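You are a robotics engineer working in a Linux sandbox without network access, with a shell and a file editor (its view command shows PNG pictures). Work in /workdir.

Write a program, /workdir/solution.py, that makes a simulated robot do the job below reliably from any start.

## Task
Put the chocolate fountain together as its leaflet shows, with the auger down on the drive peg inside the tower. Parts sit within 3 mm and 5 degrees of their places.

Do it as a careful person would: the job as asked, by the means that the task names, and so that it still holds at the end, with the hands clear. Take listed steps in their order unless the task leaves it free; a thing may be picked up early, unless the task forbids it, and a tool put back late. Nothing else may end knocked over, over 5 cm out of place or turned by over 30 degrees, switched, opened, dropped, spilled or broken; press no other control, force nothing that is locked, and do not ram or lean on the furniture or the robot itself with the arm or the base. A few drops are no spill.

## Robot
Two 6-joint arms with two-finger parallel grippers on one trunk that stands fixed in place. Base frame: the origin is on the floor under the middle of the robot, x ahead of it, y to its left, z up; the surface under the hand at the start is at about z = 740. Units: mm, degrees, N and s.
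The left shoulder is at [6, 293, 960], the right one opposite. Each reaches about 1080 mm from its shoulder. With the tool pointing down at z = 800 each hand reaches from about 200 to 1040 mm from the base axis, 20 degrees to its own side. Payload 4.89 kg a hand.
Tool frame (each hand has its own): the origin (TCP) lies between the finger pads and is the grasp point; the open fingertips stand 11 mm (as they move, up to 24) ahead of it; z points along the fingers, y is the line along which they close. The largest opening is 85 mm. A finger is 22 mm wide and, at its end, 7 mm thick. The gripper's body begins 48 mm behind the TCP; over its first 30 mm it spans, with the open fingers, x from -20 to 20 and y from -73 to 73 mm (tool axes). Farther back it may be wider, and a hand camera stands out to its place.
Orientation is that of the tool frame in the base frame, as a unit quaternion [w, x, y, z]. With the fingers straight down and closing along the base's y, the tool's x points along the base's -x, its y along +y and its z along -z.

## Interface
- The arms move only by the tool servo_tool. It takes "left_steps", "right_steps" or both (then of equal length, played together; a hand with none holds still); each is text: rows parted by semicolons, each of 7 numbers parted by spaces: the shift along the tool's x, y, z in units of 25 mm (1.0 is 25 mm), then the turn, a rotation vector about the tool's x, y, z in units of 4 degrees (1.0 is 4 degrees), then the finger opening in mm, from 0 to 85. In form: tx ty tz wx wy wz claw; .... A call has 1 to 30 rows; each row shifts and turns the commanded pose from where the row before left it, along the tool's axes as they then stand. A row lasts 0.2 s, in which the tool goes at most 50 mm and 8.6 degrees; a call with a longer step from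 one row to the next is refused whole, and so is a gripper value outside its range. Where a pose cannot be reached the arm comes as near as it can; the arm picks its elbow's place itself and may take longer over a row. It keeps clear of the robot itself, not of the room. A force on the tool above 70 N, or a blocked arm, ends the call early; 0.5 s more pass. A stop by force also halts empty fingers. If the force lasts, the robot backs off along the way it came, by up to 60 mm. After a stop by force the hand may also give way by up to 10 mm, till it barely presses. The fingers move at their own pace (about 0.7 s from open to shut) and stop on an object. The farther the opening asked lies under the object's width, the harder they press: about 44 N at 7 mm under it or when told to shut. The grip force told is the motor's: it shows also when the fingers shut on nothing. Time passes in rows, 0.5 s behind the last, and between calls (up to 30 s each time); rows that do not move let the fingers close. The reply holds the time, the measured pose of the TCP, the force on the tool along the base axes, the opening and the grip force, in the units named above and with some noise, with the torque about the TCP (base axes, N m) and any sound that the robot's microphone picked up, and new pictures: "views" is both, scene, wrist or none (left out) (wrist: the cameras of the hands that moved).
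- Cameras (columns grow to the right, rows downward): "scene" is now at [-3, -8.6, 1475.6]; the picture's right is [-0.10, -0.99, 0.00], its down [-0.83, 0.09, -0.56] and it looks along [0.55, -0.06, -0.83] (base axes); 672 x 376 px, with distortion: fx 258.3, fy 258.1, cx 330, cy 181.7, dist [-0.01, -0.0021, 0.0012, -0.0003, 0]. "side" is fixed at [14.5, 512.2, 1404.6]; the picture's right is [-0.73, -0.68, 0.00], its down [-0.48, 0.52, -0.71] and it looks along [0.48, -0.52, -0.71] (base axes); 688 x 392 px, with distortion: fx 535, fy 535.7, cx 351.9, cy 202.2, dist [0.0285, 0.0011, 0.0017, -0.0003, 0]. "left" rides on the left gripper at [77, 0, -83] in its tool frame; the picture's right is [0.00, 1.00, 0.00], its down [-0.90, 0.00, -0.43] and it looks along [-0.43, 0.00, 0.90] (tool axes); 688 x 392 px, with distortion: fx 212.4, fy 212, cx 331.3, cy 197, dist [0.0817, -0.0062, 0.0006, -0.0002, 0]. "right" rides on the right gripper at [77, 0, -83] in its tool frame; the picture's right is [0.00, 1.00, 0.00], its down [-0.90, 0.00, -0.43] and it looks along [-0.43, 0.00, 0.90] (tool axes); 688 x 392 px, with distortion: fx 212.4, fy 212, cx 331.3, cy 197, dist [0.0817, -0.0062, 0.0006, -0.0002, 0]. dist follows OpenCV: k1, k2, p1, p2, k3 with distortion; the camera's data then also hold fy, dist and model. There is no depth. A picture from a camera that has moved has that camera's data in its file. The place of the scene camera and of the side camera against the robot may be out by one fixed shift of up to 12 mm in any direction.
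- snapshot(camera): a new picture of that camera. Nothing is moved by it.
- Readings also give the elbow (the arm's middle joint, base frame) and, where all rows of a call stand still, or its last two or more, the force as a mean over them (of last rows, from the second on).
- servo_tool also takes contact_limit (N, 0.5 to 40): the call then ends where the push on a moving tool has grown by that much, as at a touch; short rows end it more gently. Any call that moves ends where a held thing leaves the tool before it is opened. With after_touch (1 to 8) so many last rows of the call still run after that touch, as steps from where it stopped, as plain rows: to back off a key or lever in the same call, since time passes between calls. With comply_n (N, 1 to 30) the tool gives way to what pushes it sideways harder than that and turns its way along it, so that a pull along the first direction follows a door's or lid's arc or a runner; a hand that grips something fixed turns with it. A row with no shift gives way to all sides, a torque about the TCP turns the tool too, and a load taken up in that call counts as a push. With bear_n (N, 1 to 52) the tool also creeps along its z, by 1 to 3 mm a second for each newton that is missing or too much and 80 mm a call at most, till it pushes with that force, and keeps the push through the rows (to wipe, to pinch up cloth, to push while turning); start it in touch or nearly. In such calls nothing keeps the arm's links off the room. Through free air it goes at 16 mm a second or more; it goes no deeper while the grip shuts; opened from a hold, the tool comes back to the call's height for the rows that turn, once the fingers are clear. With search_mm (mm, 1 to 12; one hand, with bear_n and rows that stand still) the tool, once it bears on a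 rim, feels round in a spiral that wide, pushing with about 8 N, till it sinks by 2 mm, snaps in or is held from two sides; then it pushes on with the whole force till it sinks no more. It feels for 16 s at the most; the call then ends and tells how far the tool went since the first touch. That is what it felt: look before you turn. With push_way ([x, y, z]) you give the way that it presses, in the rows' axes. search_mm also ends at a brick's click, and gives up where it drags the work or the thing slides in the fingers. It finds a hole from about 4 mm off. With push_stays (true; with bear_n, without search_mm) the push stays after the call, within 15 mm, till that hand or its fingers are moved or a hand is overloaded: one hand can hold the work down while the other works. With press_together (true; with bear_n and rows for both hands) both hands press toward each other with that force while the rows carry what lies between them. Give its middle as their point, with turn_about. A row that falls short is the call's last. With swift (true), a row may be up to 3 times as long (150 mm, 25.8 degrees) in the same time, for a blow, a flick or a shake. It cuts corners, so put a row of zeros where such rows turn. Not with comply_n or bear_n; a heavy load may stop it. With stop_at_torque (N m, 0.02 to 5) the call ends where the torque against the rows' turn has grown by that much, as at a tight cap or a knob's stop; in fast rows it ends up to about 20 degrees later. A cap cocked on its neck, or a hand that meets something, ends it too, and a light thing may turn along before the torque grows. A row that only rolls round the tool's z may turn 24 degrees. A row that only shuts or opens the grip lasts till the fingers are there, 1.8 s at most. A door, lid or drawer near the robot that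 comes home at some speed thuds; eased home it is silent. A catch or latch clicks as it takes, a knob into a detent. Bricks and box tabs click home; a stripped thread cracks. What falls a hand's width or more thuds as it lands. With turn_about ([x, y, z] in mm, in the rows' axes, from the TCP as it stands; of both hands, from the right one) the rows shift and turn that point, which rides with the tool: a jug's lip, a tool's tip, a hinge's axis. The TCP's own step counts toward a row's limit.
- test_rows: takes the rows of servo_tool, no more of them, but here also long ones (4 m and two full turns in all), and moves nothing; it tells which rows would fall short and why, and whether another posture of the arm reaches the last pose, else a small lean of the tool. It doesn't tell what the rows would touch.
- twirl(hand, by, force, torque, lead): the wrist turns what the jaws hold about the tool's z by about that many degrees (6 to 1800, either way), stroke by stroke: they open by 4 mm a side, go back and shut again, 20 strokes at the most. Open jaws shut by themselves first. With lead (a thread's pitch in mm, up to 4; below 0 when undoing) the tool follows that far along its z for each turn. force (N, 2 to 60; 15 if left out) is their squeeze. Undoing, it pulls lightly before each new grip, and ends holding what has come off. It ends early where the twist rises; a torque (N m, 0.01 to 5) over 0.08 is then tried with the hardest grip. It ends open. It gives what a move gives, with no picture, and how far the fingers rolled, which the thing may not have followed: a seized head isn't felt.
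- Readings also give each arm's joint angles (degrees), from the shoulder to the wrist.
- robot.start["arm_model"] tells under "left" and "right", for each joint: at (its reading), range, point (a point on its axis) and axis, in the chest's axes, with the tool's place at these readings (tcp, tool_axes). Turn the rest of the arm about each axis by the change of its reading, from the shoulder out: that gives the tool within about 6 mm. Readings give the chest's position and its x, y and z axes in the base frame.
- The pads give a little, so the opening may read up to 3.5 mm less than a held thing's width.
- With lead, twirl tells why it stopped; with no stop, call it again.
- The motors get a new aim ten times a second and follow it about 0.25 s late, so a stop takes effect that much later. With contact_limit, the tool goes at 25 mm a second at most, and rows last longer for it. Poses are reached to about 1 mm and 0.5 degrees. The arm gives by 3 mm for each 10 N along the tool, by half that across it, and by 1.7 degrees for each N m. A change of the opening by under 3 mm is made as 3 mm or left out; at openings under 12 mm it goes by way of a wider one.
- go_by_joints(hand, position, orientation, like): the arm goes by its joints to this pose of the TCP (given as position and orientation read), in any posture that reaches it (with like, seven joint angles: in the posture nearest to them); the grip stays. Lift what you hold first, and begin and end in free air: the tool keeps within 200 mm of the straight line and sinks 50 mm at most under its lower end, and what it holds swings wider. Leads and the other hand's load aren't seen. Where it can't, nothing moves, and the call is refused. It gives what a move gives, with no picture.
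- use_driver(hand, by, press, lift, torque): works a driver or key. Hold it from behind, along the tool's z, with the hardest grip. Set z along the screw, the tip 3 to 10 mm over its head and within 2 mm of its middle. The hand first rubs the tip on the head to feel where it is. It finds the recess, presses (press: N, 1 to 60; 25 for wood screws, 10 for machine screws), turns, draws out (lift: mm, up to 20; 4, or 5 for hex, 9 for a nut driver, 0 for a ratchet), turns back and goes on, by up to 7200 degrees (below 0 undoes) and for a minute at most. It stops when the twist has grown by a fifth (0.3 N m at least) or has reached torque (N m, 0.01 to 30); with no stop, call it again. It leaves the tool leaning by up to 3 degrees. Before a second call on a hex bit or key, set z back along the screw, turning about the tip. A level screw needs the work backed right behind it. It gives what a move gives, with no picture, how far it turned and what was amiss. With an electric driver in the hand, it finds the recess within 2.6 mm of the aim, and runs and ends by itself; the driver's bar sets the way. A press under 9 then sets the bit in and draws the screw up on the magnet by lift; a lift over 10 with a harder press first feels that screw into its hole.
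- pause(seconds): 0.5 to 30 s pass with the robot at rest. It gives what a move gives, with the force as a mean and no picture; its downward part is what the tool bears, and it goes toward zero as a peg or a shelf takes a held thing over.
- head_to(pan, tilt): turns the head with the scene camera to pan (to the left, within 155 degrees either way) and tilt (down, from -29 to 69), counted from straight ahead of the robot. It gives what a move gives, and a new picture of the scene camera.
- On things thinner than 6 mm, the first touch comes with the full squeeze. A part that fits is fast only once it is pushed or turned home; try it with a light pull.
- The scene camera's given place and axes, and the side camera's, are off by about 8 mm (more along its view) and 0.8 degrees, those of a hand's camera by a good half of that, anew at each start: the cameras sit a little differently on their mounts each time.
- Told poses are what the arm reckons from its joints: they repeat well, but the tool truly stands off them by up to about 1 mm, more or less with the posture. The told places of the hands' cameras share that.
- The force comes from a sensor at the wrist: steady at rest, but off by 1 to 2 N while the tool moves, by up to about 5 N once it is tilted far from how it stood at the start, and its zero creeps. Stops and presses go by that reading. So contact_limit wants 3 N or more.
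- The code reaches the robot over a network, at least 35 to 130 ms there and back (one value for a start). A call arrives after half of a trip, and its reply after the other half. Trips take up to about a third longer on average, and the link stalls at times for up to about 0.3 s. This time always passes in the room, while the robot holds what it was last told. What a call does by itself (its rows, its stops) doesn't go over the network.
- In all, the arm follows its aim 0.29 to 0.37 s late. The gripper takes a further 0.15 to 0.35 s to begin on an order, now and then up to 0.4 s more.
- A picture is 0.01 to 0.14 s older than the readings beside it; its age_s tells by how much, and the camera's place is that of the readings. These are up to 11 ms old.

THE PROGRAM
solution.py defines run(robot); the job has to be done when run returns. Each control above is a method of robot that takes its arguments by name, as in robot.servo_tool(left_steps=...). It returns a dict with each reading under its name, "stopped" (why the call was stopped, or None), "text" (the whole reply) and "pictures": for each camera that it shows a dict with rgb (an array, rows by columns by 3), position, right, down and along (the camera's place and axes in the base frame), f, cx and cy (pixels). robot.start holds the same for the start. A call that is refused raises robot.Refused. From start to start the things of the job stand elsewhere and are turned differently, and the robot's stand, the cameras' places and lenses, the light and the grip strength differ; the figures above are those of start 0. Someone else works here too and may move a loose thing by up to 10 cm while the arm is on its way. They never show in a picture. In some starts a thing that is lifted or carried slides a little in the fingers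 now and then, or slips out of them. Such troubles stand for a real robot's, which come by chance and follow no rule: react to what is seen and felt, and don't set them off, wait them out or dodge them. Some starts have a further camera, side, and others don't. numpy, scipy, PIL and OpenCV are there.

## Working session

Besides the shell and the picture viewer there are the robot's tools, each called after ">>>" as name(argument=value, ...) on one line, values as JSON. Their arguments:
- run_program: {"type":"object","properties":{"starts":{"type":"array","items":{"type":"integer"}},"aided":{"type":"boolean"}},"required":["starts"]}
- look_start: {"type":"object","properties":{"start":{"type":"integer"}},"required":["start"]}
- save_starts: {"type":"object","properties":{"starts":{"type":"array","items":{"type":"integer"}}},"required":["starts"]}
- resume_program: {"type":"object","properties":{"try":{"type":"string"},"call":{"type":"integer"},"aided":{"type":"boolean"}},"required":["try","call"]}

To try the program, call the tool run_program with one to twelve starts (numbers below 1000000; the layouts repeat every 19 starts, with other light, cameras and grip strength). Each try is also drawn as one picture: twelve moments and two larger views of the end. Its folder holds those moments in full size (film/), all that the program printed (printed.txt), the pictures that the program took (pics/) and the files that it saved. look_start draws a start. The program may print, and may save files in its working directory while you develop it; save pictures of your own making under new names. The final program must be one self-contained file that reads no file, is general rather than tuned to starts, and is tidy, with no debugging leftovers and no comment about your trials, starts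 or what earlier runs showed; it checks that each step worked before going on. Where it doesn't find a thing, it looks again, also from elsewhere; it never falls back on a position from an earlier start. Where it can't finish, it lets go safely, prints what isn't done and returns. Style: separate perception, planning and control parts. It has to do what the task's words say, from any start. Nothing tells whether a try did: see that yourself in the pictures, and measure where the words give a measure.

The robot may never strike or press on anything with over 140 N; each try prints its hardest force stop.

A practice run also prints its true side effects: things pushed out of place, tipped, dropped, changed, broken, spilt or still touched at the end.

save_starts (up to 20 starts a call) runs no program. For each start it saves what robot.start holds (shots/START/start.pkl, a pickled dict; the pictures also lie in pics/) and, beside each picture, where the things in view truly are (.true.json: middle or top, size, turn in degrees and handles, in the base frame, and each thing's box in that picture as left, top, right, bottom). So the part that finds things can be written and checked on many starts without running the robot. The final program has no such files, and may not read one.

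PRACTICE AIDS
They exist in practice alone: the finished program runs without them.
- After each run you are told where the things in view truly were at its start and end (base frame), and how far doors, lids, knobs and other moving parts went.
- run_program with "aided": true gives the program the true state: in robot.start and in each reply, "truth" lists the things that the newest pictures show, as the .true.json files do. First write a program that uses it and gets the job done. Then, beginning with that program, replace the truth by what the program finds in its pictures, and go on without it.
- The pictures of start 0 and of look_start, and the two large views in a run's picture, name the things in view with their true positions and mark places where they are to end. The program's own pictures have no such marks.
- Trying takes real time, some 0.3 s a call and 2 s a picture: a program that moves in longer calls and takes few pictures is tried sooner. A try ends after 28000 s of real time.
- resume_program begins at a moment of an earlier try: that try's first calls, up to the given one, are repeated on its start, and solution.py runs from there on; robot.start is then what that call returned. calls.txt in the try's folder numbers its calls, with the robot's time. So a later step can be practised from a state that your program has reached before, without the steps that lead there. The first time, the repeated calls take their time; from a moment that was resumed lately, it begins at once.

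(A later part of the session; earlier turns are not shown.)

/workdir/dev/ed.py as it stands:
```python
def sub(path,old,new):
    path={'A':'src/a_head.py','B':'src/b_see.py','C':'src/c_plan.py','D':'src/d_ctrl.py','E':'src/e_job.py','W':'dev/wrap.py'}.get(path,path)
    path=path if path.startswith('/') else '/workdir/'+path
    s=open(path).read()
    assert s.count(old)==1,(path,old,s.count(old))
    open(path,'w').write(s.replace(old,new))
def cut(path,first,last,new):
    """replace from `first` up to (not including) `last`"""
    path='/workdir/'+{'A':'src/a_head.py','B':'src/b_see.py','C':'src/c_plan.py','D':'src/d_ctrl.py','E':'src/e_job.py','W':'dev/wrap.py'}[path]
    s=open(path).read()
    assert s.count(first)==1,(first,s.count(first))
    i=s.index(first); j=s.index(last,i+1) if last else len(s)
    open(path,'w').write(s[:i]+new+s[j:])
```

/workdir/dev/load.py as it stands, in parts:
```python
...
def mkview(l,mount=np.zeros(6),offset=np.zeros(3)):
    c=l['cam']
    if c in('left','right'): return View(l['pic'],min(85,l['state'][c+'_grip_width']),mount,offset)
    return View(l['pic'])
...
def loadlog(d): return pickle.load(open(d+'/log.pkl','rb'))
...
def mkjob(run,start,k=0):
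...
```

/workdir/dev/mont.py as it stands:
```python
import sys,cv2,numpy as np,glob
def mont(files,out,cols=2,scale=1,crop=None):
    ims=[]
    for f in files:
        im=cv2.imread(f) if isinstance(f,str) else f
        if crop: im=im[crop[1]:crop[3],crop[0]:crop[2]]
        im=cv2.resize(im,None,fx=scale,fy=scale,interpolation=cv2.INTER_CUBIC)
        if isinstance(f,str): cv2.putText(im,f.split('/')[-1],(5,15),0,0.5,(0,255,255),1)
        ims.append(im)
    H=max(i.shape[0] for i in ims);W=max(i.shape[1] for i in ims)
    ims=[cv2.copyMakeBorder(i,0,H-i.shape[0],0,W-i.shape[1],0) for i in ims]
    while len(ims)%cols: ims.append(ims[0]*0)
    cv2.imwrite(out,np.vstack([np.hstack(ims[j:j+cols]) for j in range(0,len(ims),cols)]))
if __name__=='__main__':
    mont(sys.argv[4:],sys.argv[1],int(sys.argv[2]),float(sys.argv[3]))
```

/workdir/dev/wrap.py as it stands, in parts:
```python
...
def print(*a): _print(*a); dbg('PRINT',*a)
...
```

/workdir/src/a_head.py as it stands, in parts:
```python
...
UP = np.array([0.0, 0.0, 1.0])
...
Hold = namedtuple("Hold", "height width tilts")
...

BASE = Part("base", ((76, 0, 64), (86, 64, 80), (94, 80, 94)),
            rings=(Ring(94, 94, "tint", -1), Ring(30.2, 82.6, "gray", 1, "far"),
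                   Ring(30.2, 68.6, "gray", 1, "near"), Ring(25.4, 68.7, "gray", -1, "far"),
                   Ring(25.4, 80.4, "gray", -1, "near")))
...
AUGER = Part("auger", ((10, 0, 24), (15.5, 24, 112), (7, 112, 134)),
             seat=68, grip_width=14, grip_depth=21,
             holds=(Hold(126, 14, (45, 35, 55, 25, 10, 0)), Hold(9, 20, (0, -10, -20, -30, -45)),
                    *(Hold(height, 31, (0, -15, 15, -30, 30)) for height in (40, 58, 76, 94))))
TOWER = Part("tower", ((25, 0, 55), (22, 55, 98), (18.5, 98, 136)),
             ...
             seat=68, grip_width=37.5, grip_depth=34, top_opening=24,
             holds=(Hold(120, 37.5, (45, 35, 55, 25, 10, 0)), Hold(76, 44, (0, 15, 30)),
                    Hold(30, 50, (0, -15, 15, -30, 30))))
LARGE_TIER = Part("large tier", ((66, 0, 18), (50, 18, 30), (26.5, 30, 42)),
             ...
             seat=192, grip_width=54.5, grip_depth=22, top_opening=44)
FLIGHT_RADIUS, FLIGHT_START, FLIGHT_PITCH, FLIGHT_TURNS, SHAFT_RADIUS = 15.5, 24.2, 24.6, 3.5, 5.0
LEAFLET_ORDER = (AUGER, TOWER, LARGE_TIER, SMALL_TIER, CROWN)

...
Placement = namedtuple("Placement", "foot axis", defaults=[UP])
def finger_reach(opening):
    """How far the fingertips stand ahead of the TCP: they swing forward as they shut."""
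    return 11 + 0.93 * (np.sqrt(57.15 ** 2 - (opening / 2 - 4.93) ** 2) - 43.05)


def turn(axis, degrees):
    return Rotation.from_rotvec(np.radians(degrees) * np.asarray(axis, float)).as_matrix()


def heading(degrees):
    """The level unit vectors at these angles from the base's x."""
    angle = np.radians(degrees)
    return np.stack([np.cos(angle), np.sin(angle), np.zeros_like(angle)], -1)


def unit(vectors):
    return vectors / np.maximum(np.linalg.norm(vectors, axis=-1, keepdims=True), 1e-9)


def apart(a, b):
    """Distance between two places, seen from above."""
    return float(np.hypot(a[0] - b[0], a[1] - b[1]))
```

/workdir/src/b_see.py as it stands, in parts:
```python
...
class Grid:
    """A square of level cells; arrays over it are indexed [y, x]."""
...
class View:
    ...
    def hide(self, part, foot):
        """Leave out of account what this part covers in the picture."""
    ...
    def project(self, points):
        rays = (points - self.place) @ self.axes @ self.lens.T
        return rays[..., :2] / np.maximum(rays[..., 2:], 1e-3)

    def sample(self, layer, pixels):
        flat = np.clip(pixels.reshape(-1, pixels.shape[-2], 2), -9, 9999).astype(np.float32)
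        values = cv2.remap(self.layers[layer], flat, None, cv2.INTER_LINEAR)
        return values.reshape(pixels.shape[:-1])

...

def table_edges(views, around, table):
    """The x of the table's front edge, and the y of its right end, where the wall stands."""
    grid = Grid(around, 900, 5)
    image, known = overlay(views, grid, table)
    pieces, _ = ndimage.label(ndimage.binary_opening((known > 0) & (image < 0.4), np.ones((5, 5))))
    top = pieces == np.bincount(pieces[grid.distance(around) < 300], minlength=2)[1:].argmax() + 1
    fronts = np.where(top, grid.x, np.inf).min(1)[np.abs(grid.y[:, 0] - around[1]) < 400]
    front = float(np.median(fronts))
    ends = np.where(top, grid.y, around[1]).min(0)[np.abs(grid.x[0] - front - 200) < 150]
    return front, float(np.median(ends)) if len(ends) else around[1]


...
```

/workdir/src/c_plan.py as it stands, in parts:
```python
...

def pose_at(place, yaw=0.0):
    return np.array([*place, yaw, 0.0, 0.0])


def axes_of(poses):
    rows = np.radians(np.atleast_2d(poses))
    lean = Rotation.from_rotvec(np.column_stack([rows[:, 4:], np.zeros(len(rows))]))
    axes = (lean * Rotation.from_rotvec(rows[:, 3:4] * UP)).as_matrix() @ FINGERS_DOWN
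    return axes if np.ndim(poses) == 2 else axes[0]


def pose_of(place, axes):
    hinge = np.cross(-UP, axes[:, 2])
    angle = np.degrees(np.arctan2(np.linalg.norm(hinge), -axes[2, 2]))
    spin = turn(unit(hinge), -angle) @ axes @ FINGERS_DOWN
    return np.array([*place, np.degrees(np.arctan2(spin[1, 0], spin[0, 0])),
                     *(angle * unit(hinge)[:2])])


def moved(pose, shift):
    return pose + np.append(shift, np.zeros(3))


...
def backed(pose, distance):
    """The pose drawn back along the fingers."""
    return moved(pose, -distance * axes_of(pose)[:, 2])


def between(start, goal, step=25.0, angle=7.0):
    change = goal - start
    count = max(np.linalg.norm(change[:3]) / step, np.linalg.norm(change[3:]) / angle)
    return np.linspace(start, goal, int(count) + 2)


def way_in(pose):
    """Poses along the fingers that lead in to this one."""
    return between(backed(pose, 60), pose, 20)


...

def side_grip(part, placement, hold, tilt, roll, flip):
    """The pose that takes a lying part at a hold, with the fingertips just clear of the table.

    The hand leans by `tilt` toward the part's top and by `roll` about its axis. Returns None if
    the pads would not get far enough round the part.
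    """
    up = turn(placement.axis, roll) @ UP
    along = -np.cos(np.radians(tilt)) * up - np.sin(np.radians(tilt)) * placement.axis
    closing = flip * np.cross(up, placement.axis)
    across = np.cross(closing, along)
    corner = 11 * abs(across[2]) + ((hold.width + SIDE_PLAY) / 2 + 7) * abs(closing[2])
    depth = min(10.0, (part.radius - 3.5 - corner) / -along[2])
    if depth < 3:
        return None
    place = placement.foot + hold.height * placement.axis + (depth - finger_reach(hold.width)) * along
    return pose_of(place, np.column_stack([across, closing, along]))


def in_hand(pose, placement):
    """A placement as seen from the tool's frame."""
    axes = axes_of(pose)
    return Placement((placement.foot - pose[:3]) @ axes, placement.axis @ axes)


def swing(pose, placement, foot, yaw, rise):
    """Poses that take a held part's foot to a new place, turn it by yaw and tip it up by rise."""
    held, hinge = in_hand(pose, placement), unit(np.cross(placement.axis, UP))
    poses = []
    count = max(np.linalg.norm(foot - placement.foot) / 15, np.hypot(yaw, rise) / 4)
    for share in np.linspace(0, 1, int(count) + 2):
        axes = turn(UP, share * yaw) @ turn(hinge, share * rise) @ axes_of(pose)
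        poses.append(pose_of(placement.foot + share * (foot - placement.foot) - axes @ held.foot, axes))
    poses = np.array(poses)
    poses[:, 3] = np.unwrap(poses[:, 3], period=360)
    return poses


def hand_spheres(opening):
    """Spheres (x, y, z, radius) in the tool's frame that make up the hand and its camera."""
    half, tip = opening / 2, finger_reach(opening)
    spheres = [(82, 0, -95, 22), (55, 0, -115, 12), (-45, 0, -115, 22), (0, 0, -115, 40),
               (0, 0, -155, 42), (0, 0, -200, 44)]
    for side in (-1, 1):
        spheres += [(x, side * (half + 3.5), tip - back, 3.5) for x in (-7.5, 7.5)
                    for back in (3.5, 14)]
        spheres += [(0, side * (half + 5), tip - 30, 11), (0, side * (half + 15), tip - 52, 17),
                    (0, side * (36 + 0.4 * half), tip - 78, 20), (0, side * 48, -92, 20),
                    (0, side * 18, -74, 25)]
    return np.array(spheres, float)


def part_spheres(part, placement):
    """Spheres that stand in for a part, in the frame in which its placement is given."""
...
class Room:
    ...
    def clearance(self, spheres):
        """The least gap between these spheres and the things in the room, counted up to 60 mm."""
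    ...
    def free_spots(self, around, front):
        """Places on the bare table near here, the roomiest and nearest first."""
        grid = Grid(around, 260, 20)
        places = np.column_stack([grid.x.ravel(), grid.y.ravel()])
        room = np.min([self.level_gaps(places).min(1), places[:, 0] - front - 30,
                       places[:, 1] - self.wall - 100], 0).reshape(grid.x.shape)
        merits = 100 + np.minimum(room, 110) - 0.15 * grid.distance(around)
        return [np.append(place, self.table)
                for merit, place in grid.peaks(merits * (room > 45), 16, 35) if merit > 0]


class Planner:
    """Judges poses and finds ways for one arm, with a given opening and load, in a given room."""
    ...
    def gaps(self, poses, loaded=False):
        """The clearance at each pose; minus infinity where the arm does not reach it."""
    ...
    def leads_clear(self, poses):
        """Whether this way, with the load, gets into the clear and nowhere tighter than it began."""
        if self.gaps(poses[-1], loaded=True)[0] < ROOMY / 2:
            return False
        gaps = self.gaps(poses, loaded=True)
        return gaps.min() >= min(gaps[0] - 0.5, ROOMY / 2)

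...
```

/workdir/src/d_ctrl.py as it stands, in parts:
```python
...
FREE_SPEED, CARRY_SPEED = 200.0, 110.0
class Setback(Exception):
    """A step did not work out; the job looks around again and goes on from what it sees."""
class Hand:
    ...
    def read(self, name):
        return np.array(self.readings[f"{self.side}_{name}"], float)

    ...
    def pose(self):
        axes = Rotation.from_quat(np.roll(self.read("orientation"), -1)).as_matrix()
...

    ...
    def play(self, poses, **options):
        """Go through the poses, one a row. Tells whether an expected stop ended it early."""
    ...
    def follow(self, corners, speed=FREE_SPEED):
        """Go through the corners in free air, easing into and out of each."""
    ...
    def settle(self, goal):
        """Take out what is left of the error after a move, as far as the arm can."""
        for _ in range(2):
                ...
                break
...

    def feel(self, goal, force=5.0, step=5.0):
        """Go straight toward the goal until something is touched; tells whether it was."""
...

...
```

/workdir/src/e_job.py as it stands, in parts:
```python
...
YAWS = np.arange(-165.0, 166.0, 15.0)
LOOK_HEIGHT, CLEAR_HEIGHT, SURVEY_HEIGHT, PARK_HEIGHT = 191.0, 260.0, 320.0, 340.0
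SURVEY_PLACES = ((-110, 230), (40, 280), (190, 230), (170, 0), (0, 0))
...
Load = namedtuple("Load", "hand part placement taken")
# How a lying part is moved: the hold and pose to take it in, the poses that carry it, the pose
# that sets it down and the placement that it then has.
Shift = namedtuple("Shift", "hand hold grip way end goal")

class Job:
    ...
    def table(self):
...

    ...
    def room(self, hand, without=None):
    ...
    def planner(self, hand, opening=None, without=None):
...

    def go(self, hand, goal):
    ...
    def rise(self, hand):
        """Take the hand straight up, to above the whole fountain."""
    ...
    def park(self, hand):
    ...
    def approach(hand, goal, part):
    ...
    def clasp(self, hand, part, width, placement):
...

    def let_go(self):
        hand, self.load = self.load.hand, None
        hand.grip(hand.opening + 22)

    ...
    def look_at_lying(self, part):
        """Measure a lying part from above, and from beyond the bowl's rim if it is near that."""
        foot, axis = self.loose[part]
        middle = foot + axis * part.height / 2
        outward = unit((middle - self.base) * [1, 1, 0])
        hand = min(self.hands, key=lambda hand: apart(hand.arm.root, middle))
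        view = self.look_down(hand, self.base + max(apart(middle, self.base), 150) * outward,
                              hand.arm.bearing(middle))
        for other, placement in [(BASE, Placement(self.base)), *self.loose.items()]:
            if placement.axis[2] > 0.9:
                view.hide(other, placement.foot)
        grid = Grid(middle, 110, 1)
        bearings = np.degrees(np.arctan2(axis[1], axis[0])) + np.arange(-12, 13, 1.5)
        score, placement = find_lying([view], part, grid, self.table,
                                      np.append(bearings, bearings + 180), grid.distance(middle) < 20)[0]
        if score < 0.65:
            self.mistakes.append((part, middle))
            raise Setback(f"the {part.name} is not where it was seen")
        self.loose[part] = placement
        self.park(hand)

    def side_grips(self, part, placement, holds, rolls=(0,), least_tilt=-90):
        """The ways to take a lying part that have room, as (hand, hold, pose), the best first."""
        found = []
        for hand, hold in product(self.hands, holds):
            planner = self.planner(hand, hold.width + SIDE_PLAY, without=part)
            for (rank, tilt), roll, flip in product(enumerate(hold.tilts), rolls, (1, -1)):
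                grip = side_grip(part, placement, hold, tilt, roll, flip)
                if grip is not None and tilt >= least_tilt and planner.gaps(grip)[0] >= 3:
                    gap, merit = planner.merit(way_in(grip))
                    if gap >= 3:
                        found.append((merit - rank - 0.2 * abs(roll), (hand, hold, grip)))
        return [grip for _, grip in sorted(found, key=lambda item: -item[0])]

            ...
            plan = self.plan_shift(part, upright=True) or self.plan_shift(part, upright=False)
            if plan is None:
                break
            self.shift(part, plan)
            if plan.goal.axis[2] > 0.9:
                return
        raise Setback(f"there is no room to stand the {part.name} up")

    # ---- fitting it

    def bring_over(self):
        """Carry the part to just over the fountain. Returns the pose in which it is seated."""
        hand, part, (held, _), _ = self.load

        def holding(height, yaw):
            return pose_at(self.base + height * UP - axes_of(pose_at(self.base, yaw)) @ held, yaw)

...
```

```bash
cd /workdir && cat > /tmp/l5.py <<'EOF'
exec(open('/workdir/dev/load.py').read())
j=mkjob('011_start15',15); L=loadlog('runs/011_start15')
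ims=[]
c=[(i,l) for i,l in enumerate(L[:32]) if l['cam'] in('left','right') and i>3]
vs=[(i,l,mkview(l,j.hands[l['cam']=='right'].mount,j.hands[l['cam']=='right'].offset)) for i,l in c]
vs=[x for x in vs if x[2].sample('seen',x[2].project(j.base[None]+60*UP)[None])[0,0]>.5]
vs.sort(key=lambda x:-apart(x[2].place,j.base)/(x[2].place[2]-800))
for i,l,v in vs[:3]:
    print(i,v.place)
    p=l['pic']; im=cv2.undistort(p['rgb'],v.lens,np.array(p['dist']))[:,:,::-1].copy()
    cc=v.project(j.base+50*UP).astype(int); x0,y0=max(cc[0]-80,0),max(cc[1]-80,0); k=3
    im=cv2.resize(im[y0:y0+160,x0:x0+160],(160*k,160*k),interpolation=cv2.INTER_CUBIC)
    for r,z in((76,0),(76,64),(94,94)):
        for q in v.project(j.base+r*heading(np.arange(0,360,6.))+z*UP): cv2.circle(im,(int((q[0]-x0+.5)*k),int((q[1]-y0+.5)*k)),1,(0,255,0),-1)
    ims.append(im)
cv2.imwrite('/tmp/h1.png',np.hstack(ims))
EOF
python /tmp/l5.py
```

```text
4 [ 408.97  166.62 1131.35]
13 [429.62 -65.81 980.34]
15 [ 395.52 -289.5  1144.74]
```

View /tmp/h1.png

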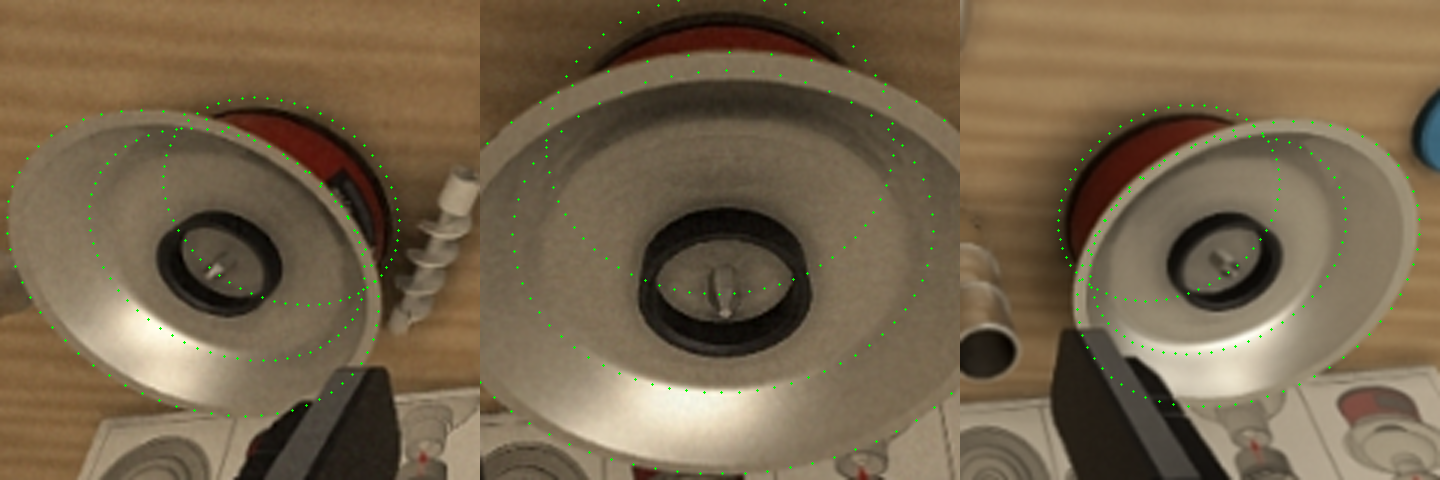

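```bash
cd /workdir && python - <<'EOF'
exec(open('/workdir/dev/ed.py').read())
sub('A','((76, 0, 64), (86, 64, 80), (94, 80, 94))','((76, 0, 74), (82, 74, 80), (88, 80, 86), (94, 86, 94))')
EOF
cat > /tmp/l4.py <<'EOF'
exec(open('/workdir/dev/load.py').read())
j=mkjob('011_start15',15); pl=Placement(np.array([555,68.3,754.09]),np.array([.877,-.48,0]))
hand=j.hands[0]
for play in(14,10):
  SIDE_PLAY=play
  P=j.planner(hand,20+play,AUGER)
  for st in (9,5):
    print('play',play,'station',st)
    for roll in(0,-5,-10,-15,-20,-25):
        out=[]
        for tilt in(0,-5,-10,-15,-20,-25,-30):
            g=side_grip(AUGER,pl,Hold(st,20,()),tilt,roll,1)
            if g is None: out.append('%4d:   none  '%tilt); continue
            body=hand.arm.body(g[None],P.hand)[1][0]
            k=np.argmin([P.room.clearance(np.float32(b[None])) for b in body])
            out.append('%4d:%5.1f(%2d)'%(tilt,P.gaps(way_in(g)).min(),k-15))
        print('%4d'%roll,' '.join(out))
print(list(enumerate(hand_spheres(34).round().tolist())))
EOF
python /tmp/l4.py
```

```text
play 14 station 9
   0    0:-15.8(12)   -5:-11.2(12)  -10: -6.1(12)  -15: -0.9(12)  -20:  0.8(20)  -25: -1.3(20)  -30: -7.5(23)
  -5    0:-13.0(12)   -5: -8.1(12)  -10: -3.0(12)  -15:  1.6(20)  -20: -0.7(20)  -25: -2.6(20)  -30: -7.1(23)
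 -10    0: -8.7(12)   -5: -3.8(12)  -10:  1.3(12)  -15: -8.7(-11)  -20:-13.2(-11)  -25: -3.9(20)  -30:   none  
 -15    0: -3.6(12)   -5:  1.3(12)  -10: -2.8(-11)  -15:-20.6(-11)  -20:   none    -25:   none    -30:   none  
 -20    0:  2.5(12)   -5:  5.4(20)  -10:   none    -15:   none    -20:   none    -25:   none    -30:   none  
 -25    0:   none     -5:   none    -10:   none    -15:   none    -20:   none    -25:   none    -30:   none  
play 14 station 5
   0    0:-12.9(12)   -5: -7.9(12)  -10: -2.8(12)  -15:  1.1(20)  -20: -0.5(20)  -25: -3.1(23)  -30:-10.0(23)
  -5    0: -9.8(12)   -5: -4.8(12)  -10:  0.4(12)  -15: -0.2(20)  -20: -1.7(20)  -25: -2.7(20)  -30: -9.3(23)
 -10    0: -5.6(12)   -5: -0.6(12)  -10:  0.6(20)  -15: -9.4(-11)  -20:-11.5(-11)  -25: -4.0(20)  -30:   none  
 -15    0: -0.7(12)   -5:  2.4(20)  -10: -4.7(-11)  -15:-20.6(-11)  -20:   none    -25:   none    -30:   none  
 -20    0:  5.2(12)   -5:  2.3(20)  -10:   none    -15:   none    -20:   none    -25:   none    -30:   none  
 -25    0:   none     -5:   none    -10:   none    -15:   none    -20:   none    -25:   none    -30:   none  
play 10 station 9
   0    0:-15.2(12)   -5:-10.7(12)  -10: -5.7(12)  -15: -0.5(12)  -20:  0.8(20)  -25: -1.3(20)  -30: -7.5(23)
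  -5    0:-12.5(12)   -5: -7.7(12)  -10: -2.6(12)  -15:  1.5(20)  -20: -0.8(20)  -25: -2.8(20)  -30: -7.1(23)
 -10    0: -8.3(12)   -5: -3.4(12)  -10:  1.6(12)  -15: -8.9(-11)  -20:-13.2(-11)  -25: -4.3(20)  -30:-10.5(-11)
 -15    0: -3.4(12)   -5:  1.5(12)  -10: -3.2(-11)  -15:-21.0(-11)  -20:   none    -25:   none    -30:   none  
 -20    0:  2.5(12)   -5:  4.6(20)  -10:   none    -15:   none    -20:   none    -25:   none    -30:   none  
 -25    0:   none     -5:   none    -10:   none    -15:   none    -20:   none    -25:   none    -30:   none  
play 10 station 5
   0    0:-12.3(12)   -5: -7.5(12)  -10: -2.4(12)  -15:  1.2(20)  -20: -0.5(20)  -25: -3.4(23)  -30:-10.0(23)
  -5    0: -9.3(12)   -5: -4.4(12)  -10:  0.7(12)  -15: -0.4(20)  -20: -1.9(20)  -25: -3.1(20)  -30: -9.4(23)
 -10    0: -5.2(12)   -5: -0.3(12)  -10:  0.2(20)  -15: -9.5(-11)  -20:-11.6(-11)  -25: -4.3(20)  -30:-10.5(-11)
 -15    0: -0.4(12)   -5:  1.8(20)  -10: -5.1(-11)  -15:-21.0(-11)  -20:   none    -25:   none    -30:   none  
 -20    0:  4.4(20)   -5:  1.3(20)  -10:   none    -15:   none    -20:   none    -25:   none    -30:   none  
 -25    0:   none     -5:   none    -10:   none    -15:   none    -20:   none    -25:   none    -30:   none  
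[(0, [82.0, 0.0, -95.0, 22.0]), (1, [55.0, 0.0, -115.0, 12.0]), (2, [-45.0, 0.0, -115.0, 22.0]), (3, [0.0, 0.0, -115.0, 40.0]), (4, [0.0, 0.0, -155.0, 42.0]), (5, [0.0, 0.0, -200.0, 44.0]), (6, [-8.0, -20.0, 19.0, 4.0]), (7, [-8.0, -20.0, 9.0, 4.0]), (8, [8.0, -20.0, 19.0, 4.0]), (9, [8.0, -20.0, 9.0, 4.0]), (10, [0.0, -22.0, -7.0, 11.0]), (11, [0.0, -32.0, -29.0, 17.0]), (12, [0.0, -43.0, -55.0, 20.0]), (13, [0.0, -48.0, -92.0, 20.0]), (14, [0.0, -18.0, -74.0, 25.0]), (15, [-8.0, 20.0, 19.0, 4.0]), (16, [-8.0, 20.0, 9.0, 4.0]), (17, [8.0, 20.0, 19.0, 4.0]), (18, [8.0, 20.0, 9.0, 4.0]), (19, [0.0, 22.0, -7.0, 11.0]), (20, [0.0, 32.0, -29.0, 17.0]), (21, [0.0, 43.0, -55.0, 20.0]), (22, [0.0, 48.0, -92.0, 20.0]), (23, [0.0, 18.0, -74.0, 25.0])]
```

```bash
cd /workdir && python - <<'EOF'
exec(open('/workdir/dev/ed.py').read())
sub('A','''holds=(Hold(126, 14, (45, 35, 55, 25, 10, 0)), Hold(9, 20, (0, -10, -20, -30, -45)),
                    *(Hold(height, 31, (0, -15, 15, -30, 30)) for height in (40, 58, 76, 94))))''','''holds=(Hold(126, 14, (45, 35, 55, 25)), Hold(9, 20, (0, -20, -40))))''')
sub('A','''holds=(Hold(120, 37.5, (45, 35, 55, 25, 10, 0)), Hold(76, 44, (0, 15, 30)),
                    Hold(30, 50, (0, -15, 15, -30, 30))))''','''holds=(Hold(120, 37.5, (45, 35, 55, 25)), Hold(76, 44, (0, 15, 30)),
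                    Hold(30, 50, (0, -20, 20, -40))))''')
cut('C','def side_grip(','def in_hand(','''def side_grips(part, placement, holds):
    """The grips round a lying part at these holds, with the fingertips just clear of the table."""
    for hold in holds:
        for (rank, tilt), flip in product(enumerate(np.radians(hold.tilts)), (1, -1)):
            along = -np.cos(tilt) * UP - np.sin(tilt) * placement.axis
            depth = min(10.0, (part.radius - 3.5 - 11 * abs(np.sin(tilt))) / np.cos(tilt))
            yield grip_at(placement.foot + hold.height * placement.axis + depth * along, along,
                          flip * np.cross(UP, placement.axis), hold.width, rank)


def flight_grips(placement, crest):
    """The grips that pinch two turns of a lying auger's flight; they need little room beside it."""
    axis, middle = placement.axis, FLIGHT_START + FLIGHT_PITCH * FLIGHT_TURNS / 2
    for roll, count, flip in product((0, 20, -20, 35, -35, 50, -50), range(1, 4), (1, -1)):
        outward = turn(axis, roll) @ UP
        height = crest + FLIGHT_PITCH * (roll / 360 + count + 0.5)
        if abs(height - middle) < FLIGHT_PITCH:
            yield grip_at(placement.foot + height * axis + (SHAFT_RADIUS + 2) * outward, -outward,
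                          flip * turn(outward, FLIGHT_SLOPE) @ axis, FLIGHT_PITCH + 1.5,
                          abs(roll) / 10 + abs(height - middle) / 10)


def grip_at(fingertips, along, closing, width, cost):
    axes = np.column_stack([np.cross(closing, along), closing, along])
    return Grip(pose_of(fingertips - finger_reach(width) * along, axes), width, cost)


''')
sub('C','''

def pose_at(''','''
# A way to take a lying part: the pose, the width between the pads and how much it is disliked.
Grip = namedtuple("Grip", "pose width cost")


def pose_at(''')
sub('A','''FLIGHT_RADIUS, FLIGHT_START, FLIGHT_PITCH, FLIGHT_TURNS, SHAFT_RADIUS = 15.5, 24.2, 24.6, 3.5, 5.0
''','''FLIGHT_RADIUS, FLIGHT_START, FLIGHT_PITCH, FLIGHT_TURNS, FLIGHT_SLOPE = 15.5, 24.2, 24.6, 3.5, 20.0
SHAFT_RADIUS = 5.0
''')
sub('B','''def table_edges(''','''def flight_crest(view, placement):
    """The least height along a lying auger at which a turn of its flight would point straight up."""
    heights = np.arange(FLIGHT_START + 4, FLIGHT_START + 4 + 3 * FLIGHT_PITCH, 0.5)
    wave = 0
    for side in (1, -1):
        flank = placement.foot + side * 11 * np.cross(placement.axis, UP)
        pixels = view.project(flank + heights[:, None] * placement.axis)[None]
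        teeth = view.sample("thing", pixels)[0]
        wave += side * np.sum(view.sample("seen", pixels)[0] * (teeth - teeth.mean())
                              * np.exp(2j * np.pi * heights / FLIGHT_PITCH))
    return (np.angle(wave) / (2 * np.pi) - 0.25) % 1 * FLIGHT_PITCH


def table_edges(''')
sub('E','''        self.loose[part] = placement
        self.park(hand)
''','''        self.loose[part] = placement
        self.park(hand)
        return view
''')
cut('E','    def side_grips(self','    # ---- fitting it','''    def usable(self, part, grips):
        """Those of the grips that have room, as (hand, grip), the best first."""
        found = []
        for grip, hand in product(grips, self.hands):
            gap, merit = self.planner(hand, grip.width + SIDE_PLAY, part).merit(way_in(grip.pose))
            if gap >= 3:
                found.append((merit - grip.cost, (hand, grip)))
        return [option for _, option in sorted(found, key=lambda item: -item[0])]

    def plan_shift(self, part, grips, upright):
        """How to tip a lying part up with one of the grips, or to lay it where that can be done."""
        placement = self.loose[part]
        middle = placement.foot + placement.axis * part.height / 2
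        for hand, grip in self.usable(part, grips)[:6]:
            room = self.room(hand, without=part)
            planner = Planner(hand.arm, room, grip.width + SIDE_PLAY,
                              part_spheres(part, in_hand(grip.pose, placement)))
            for spot, yaw, lift in product(room.free_spots(middle, self.front), SHIFT_YAWS, SHIFT_LIFTS):
                axis = UP if upright else turn(UP, yaw) @ placement.axis
                goal = Placement(spot) if upright else Placement(
                    spot + (part.radius - 1) * UP - axis * part.height / 2, axis)
                way = swing(grip.pose, placement, goal.foot, yaw, 90 * upright)
                lifted = moved(way, (lift + part.radius / 2) * UP)
                if (planner.gaps(way_in(way[-1])).min() >= 8
                        and planner.leads_clear(np.vstack([way[0], lifted]))
                        and (upright or self.usable(part, side_grips(part, goal, part.holds[:1])))):
                    return Shift(hand, grip, lifted, way[-1], goal)
        return None

    def shift(self, part, plan):
        hand, grip = plan.hand, plan.grip
        hand.order = grip.width + SIDE_PLAY
        self.go(hand, way_in(grip.pose)[0])
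        self.approach(hand, grip.pose, part)
        self.clasp(hand, part, grip.width, self.loose[part])
        hand.follow(plan.way[:1], CARRY_SPEED / 2)
        hand.play(np.vstack([hand.pose, plan.way[1:]]))
        hand.settle(plan.way[-1])
        if not hand.feel(moved(plan.end, -12 * UP), force=3, step=3):
            raise Setback(f"the {part.name} did not come down on the table")
        self.let_go(SIDE_PLAY)
        self.loose[part] = plan.goal
        hand.follow([backed(hand.pose, 60)], CARRY_SPEED / 2)
        self.rise(hand)
        self.park(hand)

    def stand_up(self, part):
        """Tip a lying part onto its foot, first laying it somewhere roomier if need be."""
        for _ in range(3):
            view, placement = self.look_at_lying(part), self.loose[part]
            plan = self.plan_shift(part, side_grips(part, placement, part.holds[:1]), upright=True)
            if plan:
                return self.shift(part, plan)
            grips = list(side_grips(part, placement, part.holds))
            if part is AUGER:
                grips += flight_grips(placement, flight_crest(view, placement))
            plan = self.plan_shift(part, grips, upright=False)
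            if not plan:
                break
            self.shift(part, plan)
        raise Setback(f"there is no room to stand the {part.name} up")

''')
sub('E','''    def let_go(self):
        hand, self.load = self.load.hand, None
        hand.grip(hand.opening + 22)''','''    def let_go(self, play=22):
        hand, self.load = self.load.hand, None
        hand.grip(hand.opening + play)''')
sub('E','''# How a lying part is moved: the hold and pose to take it in, the poses that carry it, the pose
# that sets it down and the placement that it then has.
Shift = namedtuple("Shift", "hand hold grip way end goal")''','''# How a lying part is moved: the grip, the poses that carry it, the pose that sets it down and the
# placement that it then has.
Shift = namedtuple("Shift", "hand grip way end goal")''')
sub('E','''LOOK_HEIGHT, CLEAR''','''SHIFT_YAWS, SHIFT_LIFTS = (0, 30, -30, 60, -60, 90, -90), (5, 50)
LOOK_HEIGHT, CLEAR''')
sub('C',"    return pose + np.append(shift, np.zeros(3))","    return pose + np.append(shift, np.zeros(3))")
EOF
cat > /tmp/l3.py <<'EOF'
exec(open('/workdir/dev/load.py').read())
ims=[]
for s,pl in ((5,Placement(np.array([723.77,164.31,753.62]),unit(np.array([-.777,.629,0])))),(15,Placement(np.array([555,68.3,754.09]),np.array([.877,-.48,0])))):
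    j=mkjob('011_start%d'%s,s); j.loose[AUGER]=pl; L=loadlog('runs/011_start%d'%s)
    l=[l for l in L if 'look_at_lying' in l['tag']][0]; h=j.hands[l['cam']=='right']; v=mkview(l,h.mount,h.offset); v.hide(BASE,j.base)
    crest=flight_crest(v,pl); print(s,crest)
    p=l['pic']; im=cv2.undistort(p['rgb'],v.lens,np.array(p['dist']))[:,:,::-1].copy()
    cc=v.project(pl.foot+67*pl.axis).astype(int); x0,y0=max(cc[0]-75,0),max(cc[1]-75,0); k=4
    im=cv2.resize(im[y0:y0+150,x0:x0+150],(150*k,150*k),interpolation=cv2.INTER_CUBIC)
    for hh in np.arange(24.2,110.3,.4):
        u=turn(pl.axis,(hh-crest)/24.6*360)@UP
        if u[2]>0:
            q=v.project(pl.foot+hh*pl.axis+15.5*u); cv2.circle(im,(int((q[0]-x0+.5)*k),int((q[1]-y0+.5)*k)),1,(0,0,255),-1)
    ims.append(im)
    for k in range(2):
        t=time.time(); pl=j.loose[AUGER]
        grips=list(side_grips(AUGER,pl,AUGER.holds))+list(flight_grips(pl,crest))
        for h,g in j.usable(AUGER,grips)[:4]: print('    ',h.side,g,j.planner(h,g.width+14,AUGER).gaps(way_in(g.pose)))
        t1=time.time(); plan=j.plan_shift(AUGER,side_grips(AUGER,pl,AUGER.holds[:1]),True) or j.plan_shift(AUGER,grips,False)
        print('  t',t1-t,time.time()-t1,plan and (plan.hand.side,plan.grip,plan.way[0],plan.end,len(plan.way),plan.goal))
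        if not plan or plan.goal.axis[2]>.9: break
        j.loose[AUGER]=plan.goal
cv2.imwrite('/tmp/h1.png',np.hstack(ims))
EOF
python /tmp/l3.py
```

```text
5 23.641860775074385
     left Grip(pose=array([ 671.2 ,  193.42,  782.35, -108.99,   15.54,  -12.58]), width=26.1, cost=np.float64(2.8074805891592285)) [44.35 36.3  32.4  28.43 24.51]
     right Grip(pose=array([657.59, 217.88, 784.19,  71.01,   0.  ,   0.  ]), width=26.1, cost=np.float64(1.7891860775074377)) [40.57 37.16 36.86 30.22 22.22]
     right Grip(pose=array([ 671.2 ,  193.42,  782.35, -108.99,   15.54,  -12.58]), width=26.1, cost=np.float64(2.8074805891592285)) [44.35 36.3  32.4  28.43 26.79]
     right Grip(pose=array([652.08, 208.89, 782.35,  71.01,  15.54, -12.58]), width=26.1, cost=np.float64(3.6525194108407733)) [52.53 42.36 33.93 25.02 21.24]
  t 1.0490784645080566 3.3751492500305176 ('left', Grip(pose=array([ 671.2 ,  193.42,  782.35, -108.99,   15.54,  -12.58]), width=26.1, cost=np.float64(2.8074805891592285)), array([ 671.2 ,  193.42,  840.1 , -108.99,   15.54,  -12.58]), array([ 491.2 ,  113.42,  782.35, -108.99,   15.54,  -12.58]), 15, Placement(foot=array([543.77,  84.31, 753.62]), axis=array([-0.78,  0.63,  0.  ])))
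     right Grip(pose=array([496.71, 122.4 , 784.19,  71.01,   0.  ,   0.  ]), width=26.1, cost=np.float64(0.670813922492561)) [52.15 44.49 39.83 34.82 30.74]
     right Grip(pose=array([477.59, 137.88, 784.19,  71.01,   0.  ,   0.  ]), width=26.1, cost=np.float64(1.7891860775074377)) [60.   60.   60.   49.85 34.85]
     left Grip(pose=array([ 496.71,  122.4 ,  784.19, -108.99,    0.  ,    0.  ]), width=26.1, cost=np.float64(0.670813922492561)) [52.15 44.49 39.83 34.82 30.74]
     left Grip(pose=array([496.71, 122.4 , 784.19,  71.01,   0.  ,   0.  ]), width=26.1, cost=np.float64(0.670813922492561)) [52.15 44.49 39.83 34.82 30.74]
  t 0.9124188423156738 0.19830751419067383 ('right', Grip(pose=array([438.2 , 169.77, 767.65, -38.99, -22.02, -27.2 ]), width=14, cost=1), array([438.2 , 169.77, 780.4 , -38.99, -22.02, -27.2 ]), array([502.6 , 117.64, 874.95, -38.99,  34.61,  42.75]), 24, Placement(foot=array([491.69, 126.47, 739.12]), axis=array([0., 0., 1.])))
15 13.884465182417577
     left Grip(pose=array([605.86,  60.45, 779.14, -98.69, -30.7 ,  16.8 ]), width=26.1, cost=np.float64(5.385720148424909)) [26.16 27.01 25.57 28.72 24.05]
     right Grip(pose=array([603.36,  53.75, 782.82,  81.31, -17.54,   9.6 ]), width=26.1, cost=np.float64(3.783220148424909)) [26.24 24.86 25.24 23.11 20.38]
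     left Grip(pose=array([605.86,  60.45, 779.14,  81.31, -30.7 ,  16.8 ]), width=26.1, cost=np.float64(5.385720148424909)) [26.16 27.01 25.57 28.72 24.05]
     left Grip(pose=array([603.36,  53.75, 782.82, -98.69, -17.54,   9.6 ]), width=26.1, cost=np.float64(3.783220148424909)) [26.24 24.86 25.24 23.11 20.38]
  t 1.0567450523376465 14.249263286590576 None
```

View /tmp/h1.png

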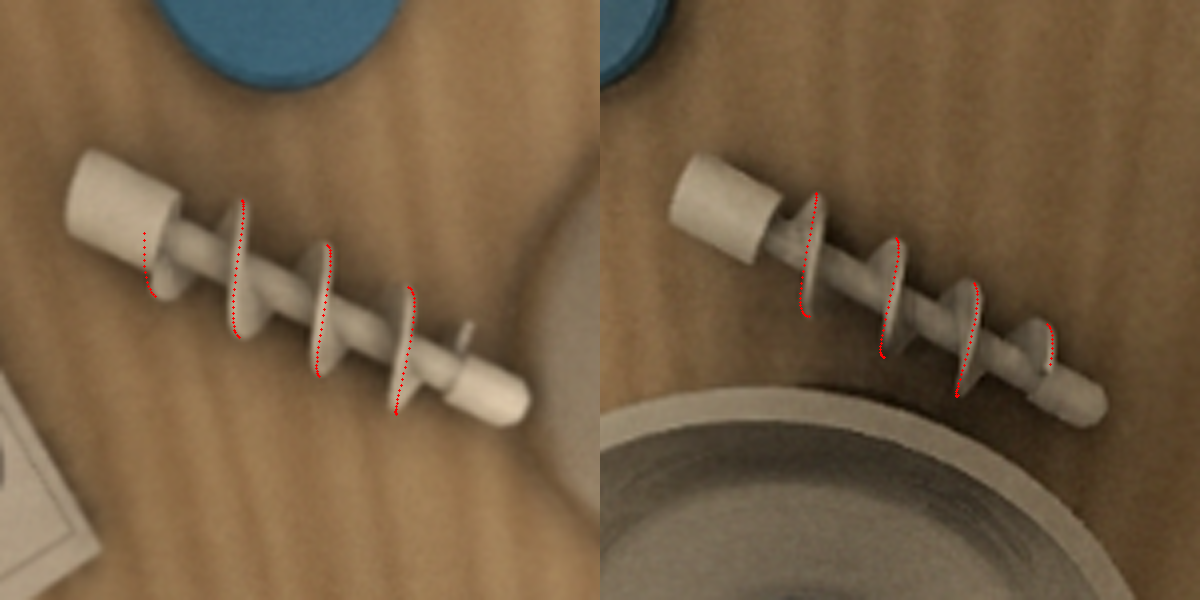

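```bash
cd /workdir && cat > /tmp/l6.py <<'EOF'
exec(open('/workdir/dev/load.py').read())
pl=Placement(np.array([555,68.3,754.09]),np.array([.877,-.48,0]))
j=mkjob('011_start15',15); j.loose[AUGER]=pl; part=AUGER
hand,grip=j.usable(AUGER,list(flight_grips(pl,13.9)))[1]
room=j.room(hand,AUGER); P=Planner(hand.arm,room,40,part_spheres(part,in_hand(grip.pose,pl)))
mid=pl.foot+67*pl.axis
for spot in room.free_spots(mid,j.front):
    out=[]
    for yaw in SHIFT_YAWS:
        axis=turn(UP,yaw)@pl.axis; goal=Placement(spot+14.5*UP-axis*67,axis)
        way=swing(grip.pose,pl,goal.foot,yaw,0); lifted=moved(way,12.75*UP); l2=moved(way,57.75*UP)
        out.append('%4.0f/%3.0f/%3.0f/%d'%(P.gaps(way_in(way[-1])).min(),P.gaps(lifted,True).min(),P.gaps(l2,True).min(),len(j.usable(part,side_grips(part,goal,part.holds[:1])))))
    print(spot[:2].round(),' '.join(out))
print(P.gaps(way[0],True))
EOF
python /tmp/l6.py
```

```text
[634. 256.]  -42/-30/-25/0  -43/-42/-12/0  -25/ -8/ -5/0  -14/-26/ -3/0  -30/-17/ -3/6 -inf/-inf/-inf/0  -41/-25/-20/4
[654. 296.]  -48/-48/-35/0  -45/-45/-11/0  -48/-48/-32/0   -8/-26/-20/0  -30/-19/ -3/12 -inf/-inf/-inf/0  -31/-18/-14/5
[634. 216.]  -40/-10/ -7/0  -37/-24/-11/0   -2/ -7/ -3/0   -5/-23/ -3/0  -27/-16/ -3/2 -inf/-inf/-inf/0  -48/-43/-32/6
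[594. 256.]  -12/-16/ -3/0  -18/-24/ -6/0  -25/-15/ -5/4  -38/-37/-16/0   -3/-10/ -3/6 -inf/-inf/-inf/0  -13/ -4/ -3/2
[634.  96.]   14/ -2/ -3/0  -10/ -4/ -3/0  -20/ -8/ -3/0  -24/-38/ -4/0  -48/-48/-40/0 -inf/-inf/-inf/0  -48/-48/-44/0
[694. 296.]  -48/-48/-44/0  -20/-16/ -9/0  -48/-48/-32/0  -42/-42/-42/0  -30/-23/ -3/0 -inf/-inf/-inf/0  -31/-30/-24/11
[634. 136.]   24/ -7/ -3/0  -26/-14/ -3/0  -14/ -8/ -3/0   -9/-28/ -3/0  -48/-43/-32/0 -inf/-inf/-inf/2  -48/-48/-44/0
[634. 176.]   -6/ -9/ -3/0  -14/-10/ -3/0   -9/ -5/ -3/0   -3/-32/ -3/0  -40/-22/-17/0 -inf/-inf/-inf/2  -48/-48/-35/0
[734. 296.]  -48/-48/-44/0  -48/-48/-44/0  -33/-28/-28/0  -45/-39/-39/0  -30/-25/-16/0 -inf/-inf/-inf/0  -38/-36/-29/0
[674. 256.]  -48/-48/-32/0  -27/-23/ -8/0  -33/-21/ -5/0  -40/-38/-16/0  -30/-20/ -3/0 -inf/-inf/-inf/0  -48/-48/-32/9
[774. 296.]  -48/-48/-44/0  -48/-48/-44/0  -33/-29/-16/0  -28/-23/-23/0 -inf/-25/-20/0 -inf/-inf/-inf/0 -inf/-41/-36/0
[554. 256.]  -42/-30/ -3/1  -27/-24/-12/1  -23/-16/ -3/4  -39/-44/-34/0   24/-16/ -3/4 -inf/-inf/-inf/0   16/-16/ -3/4
[ 414. -124.]   -1/-20/-16/0   24/-20/-16/0  -10/-20/-16/7 -inf/-inf/-inf/0   -6/-20/-16/10   24/-inf/-inf/0   -3/-20/-16/4
[474. 256.]  -40/-35/-34/7  -40/-43/-31/2  -20/-16/-16/8 -inf/-inf/-inf/0    3/-16/ -3/8 -inf/-inf/-inf/0   24/-16/-16/5
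[814. 296.]  -48/-44/-36/0  -48/-48/-44/0 -inf/-31/-21/0  -48/-48/-44/0 -inf/-inf/-inf/0 -inf/-inf/-inf/0 -inf/-inf/-inf/0
[414. -44.]   21/-16/-16/0   24/-16/-16/0  -10/-20/-16/0 -inf/-inf/-inf/0  -13/-20/-16/10   24/-inf/-inf/2   -7/-20/-16/9
[6.89]
```

```bash
cd /workdir && python - <<'EOF'
exec(open('/workdir/dev/ed.py').read())
sub('C','''# A way to take a lying part: the pose, the width between the pads and how much it is disliked.
Grip = namedtuple("Grip", "pose width cost")''','''# A way to take a lying part: the pose, the width between the pads, how far the hand is rolled about
# the part's axis and how much this grip is disliked.
Grip = namedtuple("Grip", "pose width roll cost")''')
sub('C',"flip * np.cross(UP, placement.axis), hold.width, rank)","flip * np.cross(UP, placement.axis), hold.width, 0, rank)")
sub('C',"abs(roll) / 10 + abs(height - middle) / 10)","roll, abs(roll) / 10 + abs(height - middle) / 10)")
sub('C',"def grip_at(fingertips, along, closing, width, cost):","def grip_at(fingertips, along, closing, width, roll, cost):")
sub('C',"axes), width, cost)","axes), width, roll, cost)")
cut('C','def swing(','def hand_spheres(','''def swing(pose, held, foot, rotation):
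    """Poses that take the foot of a part, held as given, to a new place and turn it on the way."""
    first = pose[:3] + axes_of(pose) @ held.foot
    spin = Rotation.from_matrix(rotation).as_rotvec()
    count = max(np.linalg.norm(foot - first) / 15, np.degrees(np.linalg.norm(spin)) / 4)
    poses = []
    for share in np.linspace(0, 1, int(count) + 2):
        axes = Rotation.from_rotvec(share * spin).as_matrix() @ axes_of(pose)
        poses.append(pose_of(first + share * (foot - first) - axes @ held.foot, axes))
    poses = np.array(poses)
    poses[:, 3] = np.unwrap(poses[:, 3], period=360)
    return poses


''')
sub('C',"grid = Grid(around, 260, 20)","grid = Grid(around, 320, 20)")
sub('C',"(room > 45), 16, 35)","(room > 45), 24, 35)")
cut('E','    def plan_shift(self','    def stand_up(self','''    def plan_shift(self, part, grips, upright):
        """How to tip a lying part up with one of the grips, or to lay it where that can be done."""
        foot, axis = placement = self.loose[part]
        for hand, grip in self.usable(part, grips)[:6]:
            room, held = self.room(hand, without=part), in_hand(grip.pose, placement)
            planner = Planner(hand.arm, room, grip.width + SIDE_PLAY, part_spheres(part, held))
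            spots = room.free_spots(foot + axis * part.height / 2, self.front)
            for spot, yaw in product(spots, SHIFT_YAWS):
                rotation = turn(UP, yaw) @ (turn(np.cross(axis, UP), 90) if upright else
                                            turn(axis, -grip.roll))
                goal = Placement(spot) if upright else Placement(
                    spot + (part.radius - 1) * UP - rotation @ axis * part.height / 2, rotation @ axis)
                end = swing(grip.pose, held, goal.foot, rotation)[-1]
                if planner.gaps(way_in(end)).min() < 10 or not (
                        upright or self.usable(part, side_grips(part, goal, part.holds[:1]))):
                    continue
                for lift in SHIFT_LIFTS:
                    height = lift + part.radius / 2
                    start = backed(grip.pose, height / -axes_of(grip.pose)[2, 2]) if grip.roll else \\
                        moved(grip.pose, height * UP)
                    way = swing(start, held, goal.foot + height * UP, rotation)
                    if planner.leads_clear(np.vstack([between(grip.pose, start), way,
                                                      between(way[-1], end)])):
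                        return Shift(hand, grip, way, end, goal)
        return None

    def shift(self, part, plan):
        hand, grip = plan.hand, plan.grip
        hand.order = grip.width + SIDE_PLAY
        self.go(hand, way_in(grip.pose)[0])
        self.approach(hand, grip.pose, part)
        self.clasp(hand, part, grip.width, self.loose[part])
        hand.follow(plan.way[:1], CARRY_SPEED)
        hand.play(np.vstack([hand.pose, plan.way[1:]]))
        hand.settle(plan.way[-1])
        if not hand.feel(moved(plan.end, -12 * UP), force=3, step=3):
            raise Setback(f"the {part.name} did not come down on the table")
        self.let_go(SIDE_PLAY)
        self.loose[part] = plan.goal
        hand.follow([backed(hand.pose, 60)], CARRY_SPEED / 2)
        self.rise(hand)
        self.park(hand)

''')
sub('E',"(0, 30, -30, 60, -60, 90, -90), (5, 50)","(0, 30, -30, 60, -60, 90, -90, 120, -120), (5, 50, 110, 160)")
EOF
python /tmp/l3.py | grep -v '^     '
```

```text
5 23.641860775074385
  t 1.1731548309326172 2.2702794075012207 ('left', Grip(pose=array([ 671.2 ,  193.42,  782.35, -108.99,   15.54,  -12.58]), width=26.1, roll=-20, cost=np.float64(2.8074805891592285)), array([ 657.97,  177.08,  840.1 , -108.99,   15.54,  -12.58]), array([672.92, 274.19, 784.19,  11.01,  -0.  ,   0.  ]), 32, Placement(foot=array([682.17, 332.64, 753.62]), axis=array([-0.16, -0.99, -0.  ])))
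  t 1.1006407737731934 0.38458776473999023 ('left', Grip(pose=array([661.42, 201.53, 768.09, -98.99,  24.69,  -3.91]), width=14, roll=0, cost=3), array([661.42, 201.53, 780.84, -98.99,  24.69,  -3.91]), array([658.19, 261.28, 871.87,  21.01,  23.3 , -60.68]), 36, Placement(foot=array([671.69, 266.47, 739.12]), axis=array([0., 0., 1.])))
15 13.884465182417577
  t 1.1688685417175293 2.4925851821899414 ('left', Grip(pose=array([605.86,  60.45, 779.14, -98.69, -30.7 ,  16.8 ]), width=26.1, roll=-35, cost=np.float64(5.385720148424909)), array([625.27,  95.91, 836.89, -98.69, -30.7 ,  16.8 ]), array([ 633.33,  274.74,  784.66, -158.69,   -0.  ,    0.  ]), 19, Placement(foot=array([632.23, 323.11, 754.09]), axis=array([ 0.02, -1.  , -0.  ])))
  t 1.153071641921997 0.46566271781921387 ('left', Grip(pose=array([635.33, 187.35, 768.12, -88.69,  34.98,   0.8 ]), width=14, roll=0, cost=1), array([635.33, 187.35, 780.87, -88.69,  34.98,   0.8 ]), array([579.78, 255.82, 875.39,   1.31,   1.25, -54.97]), 31, Placement(foot=array([593.76, 256.14, 739.59]), axis=array([0., 0., 1.])))
```

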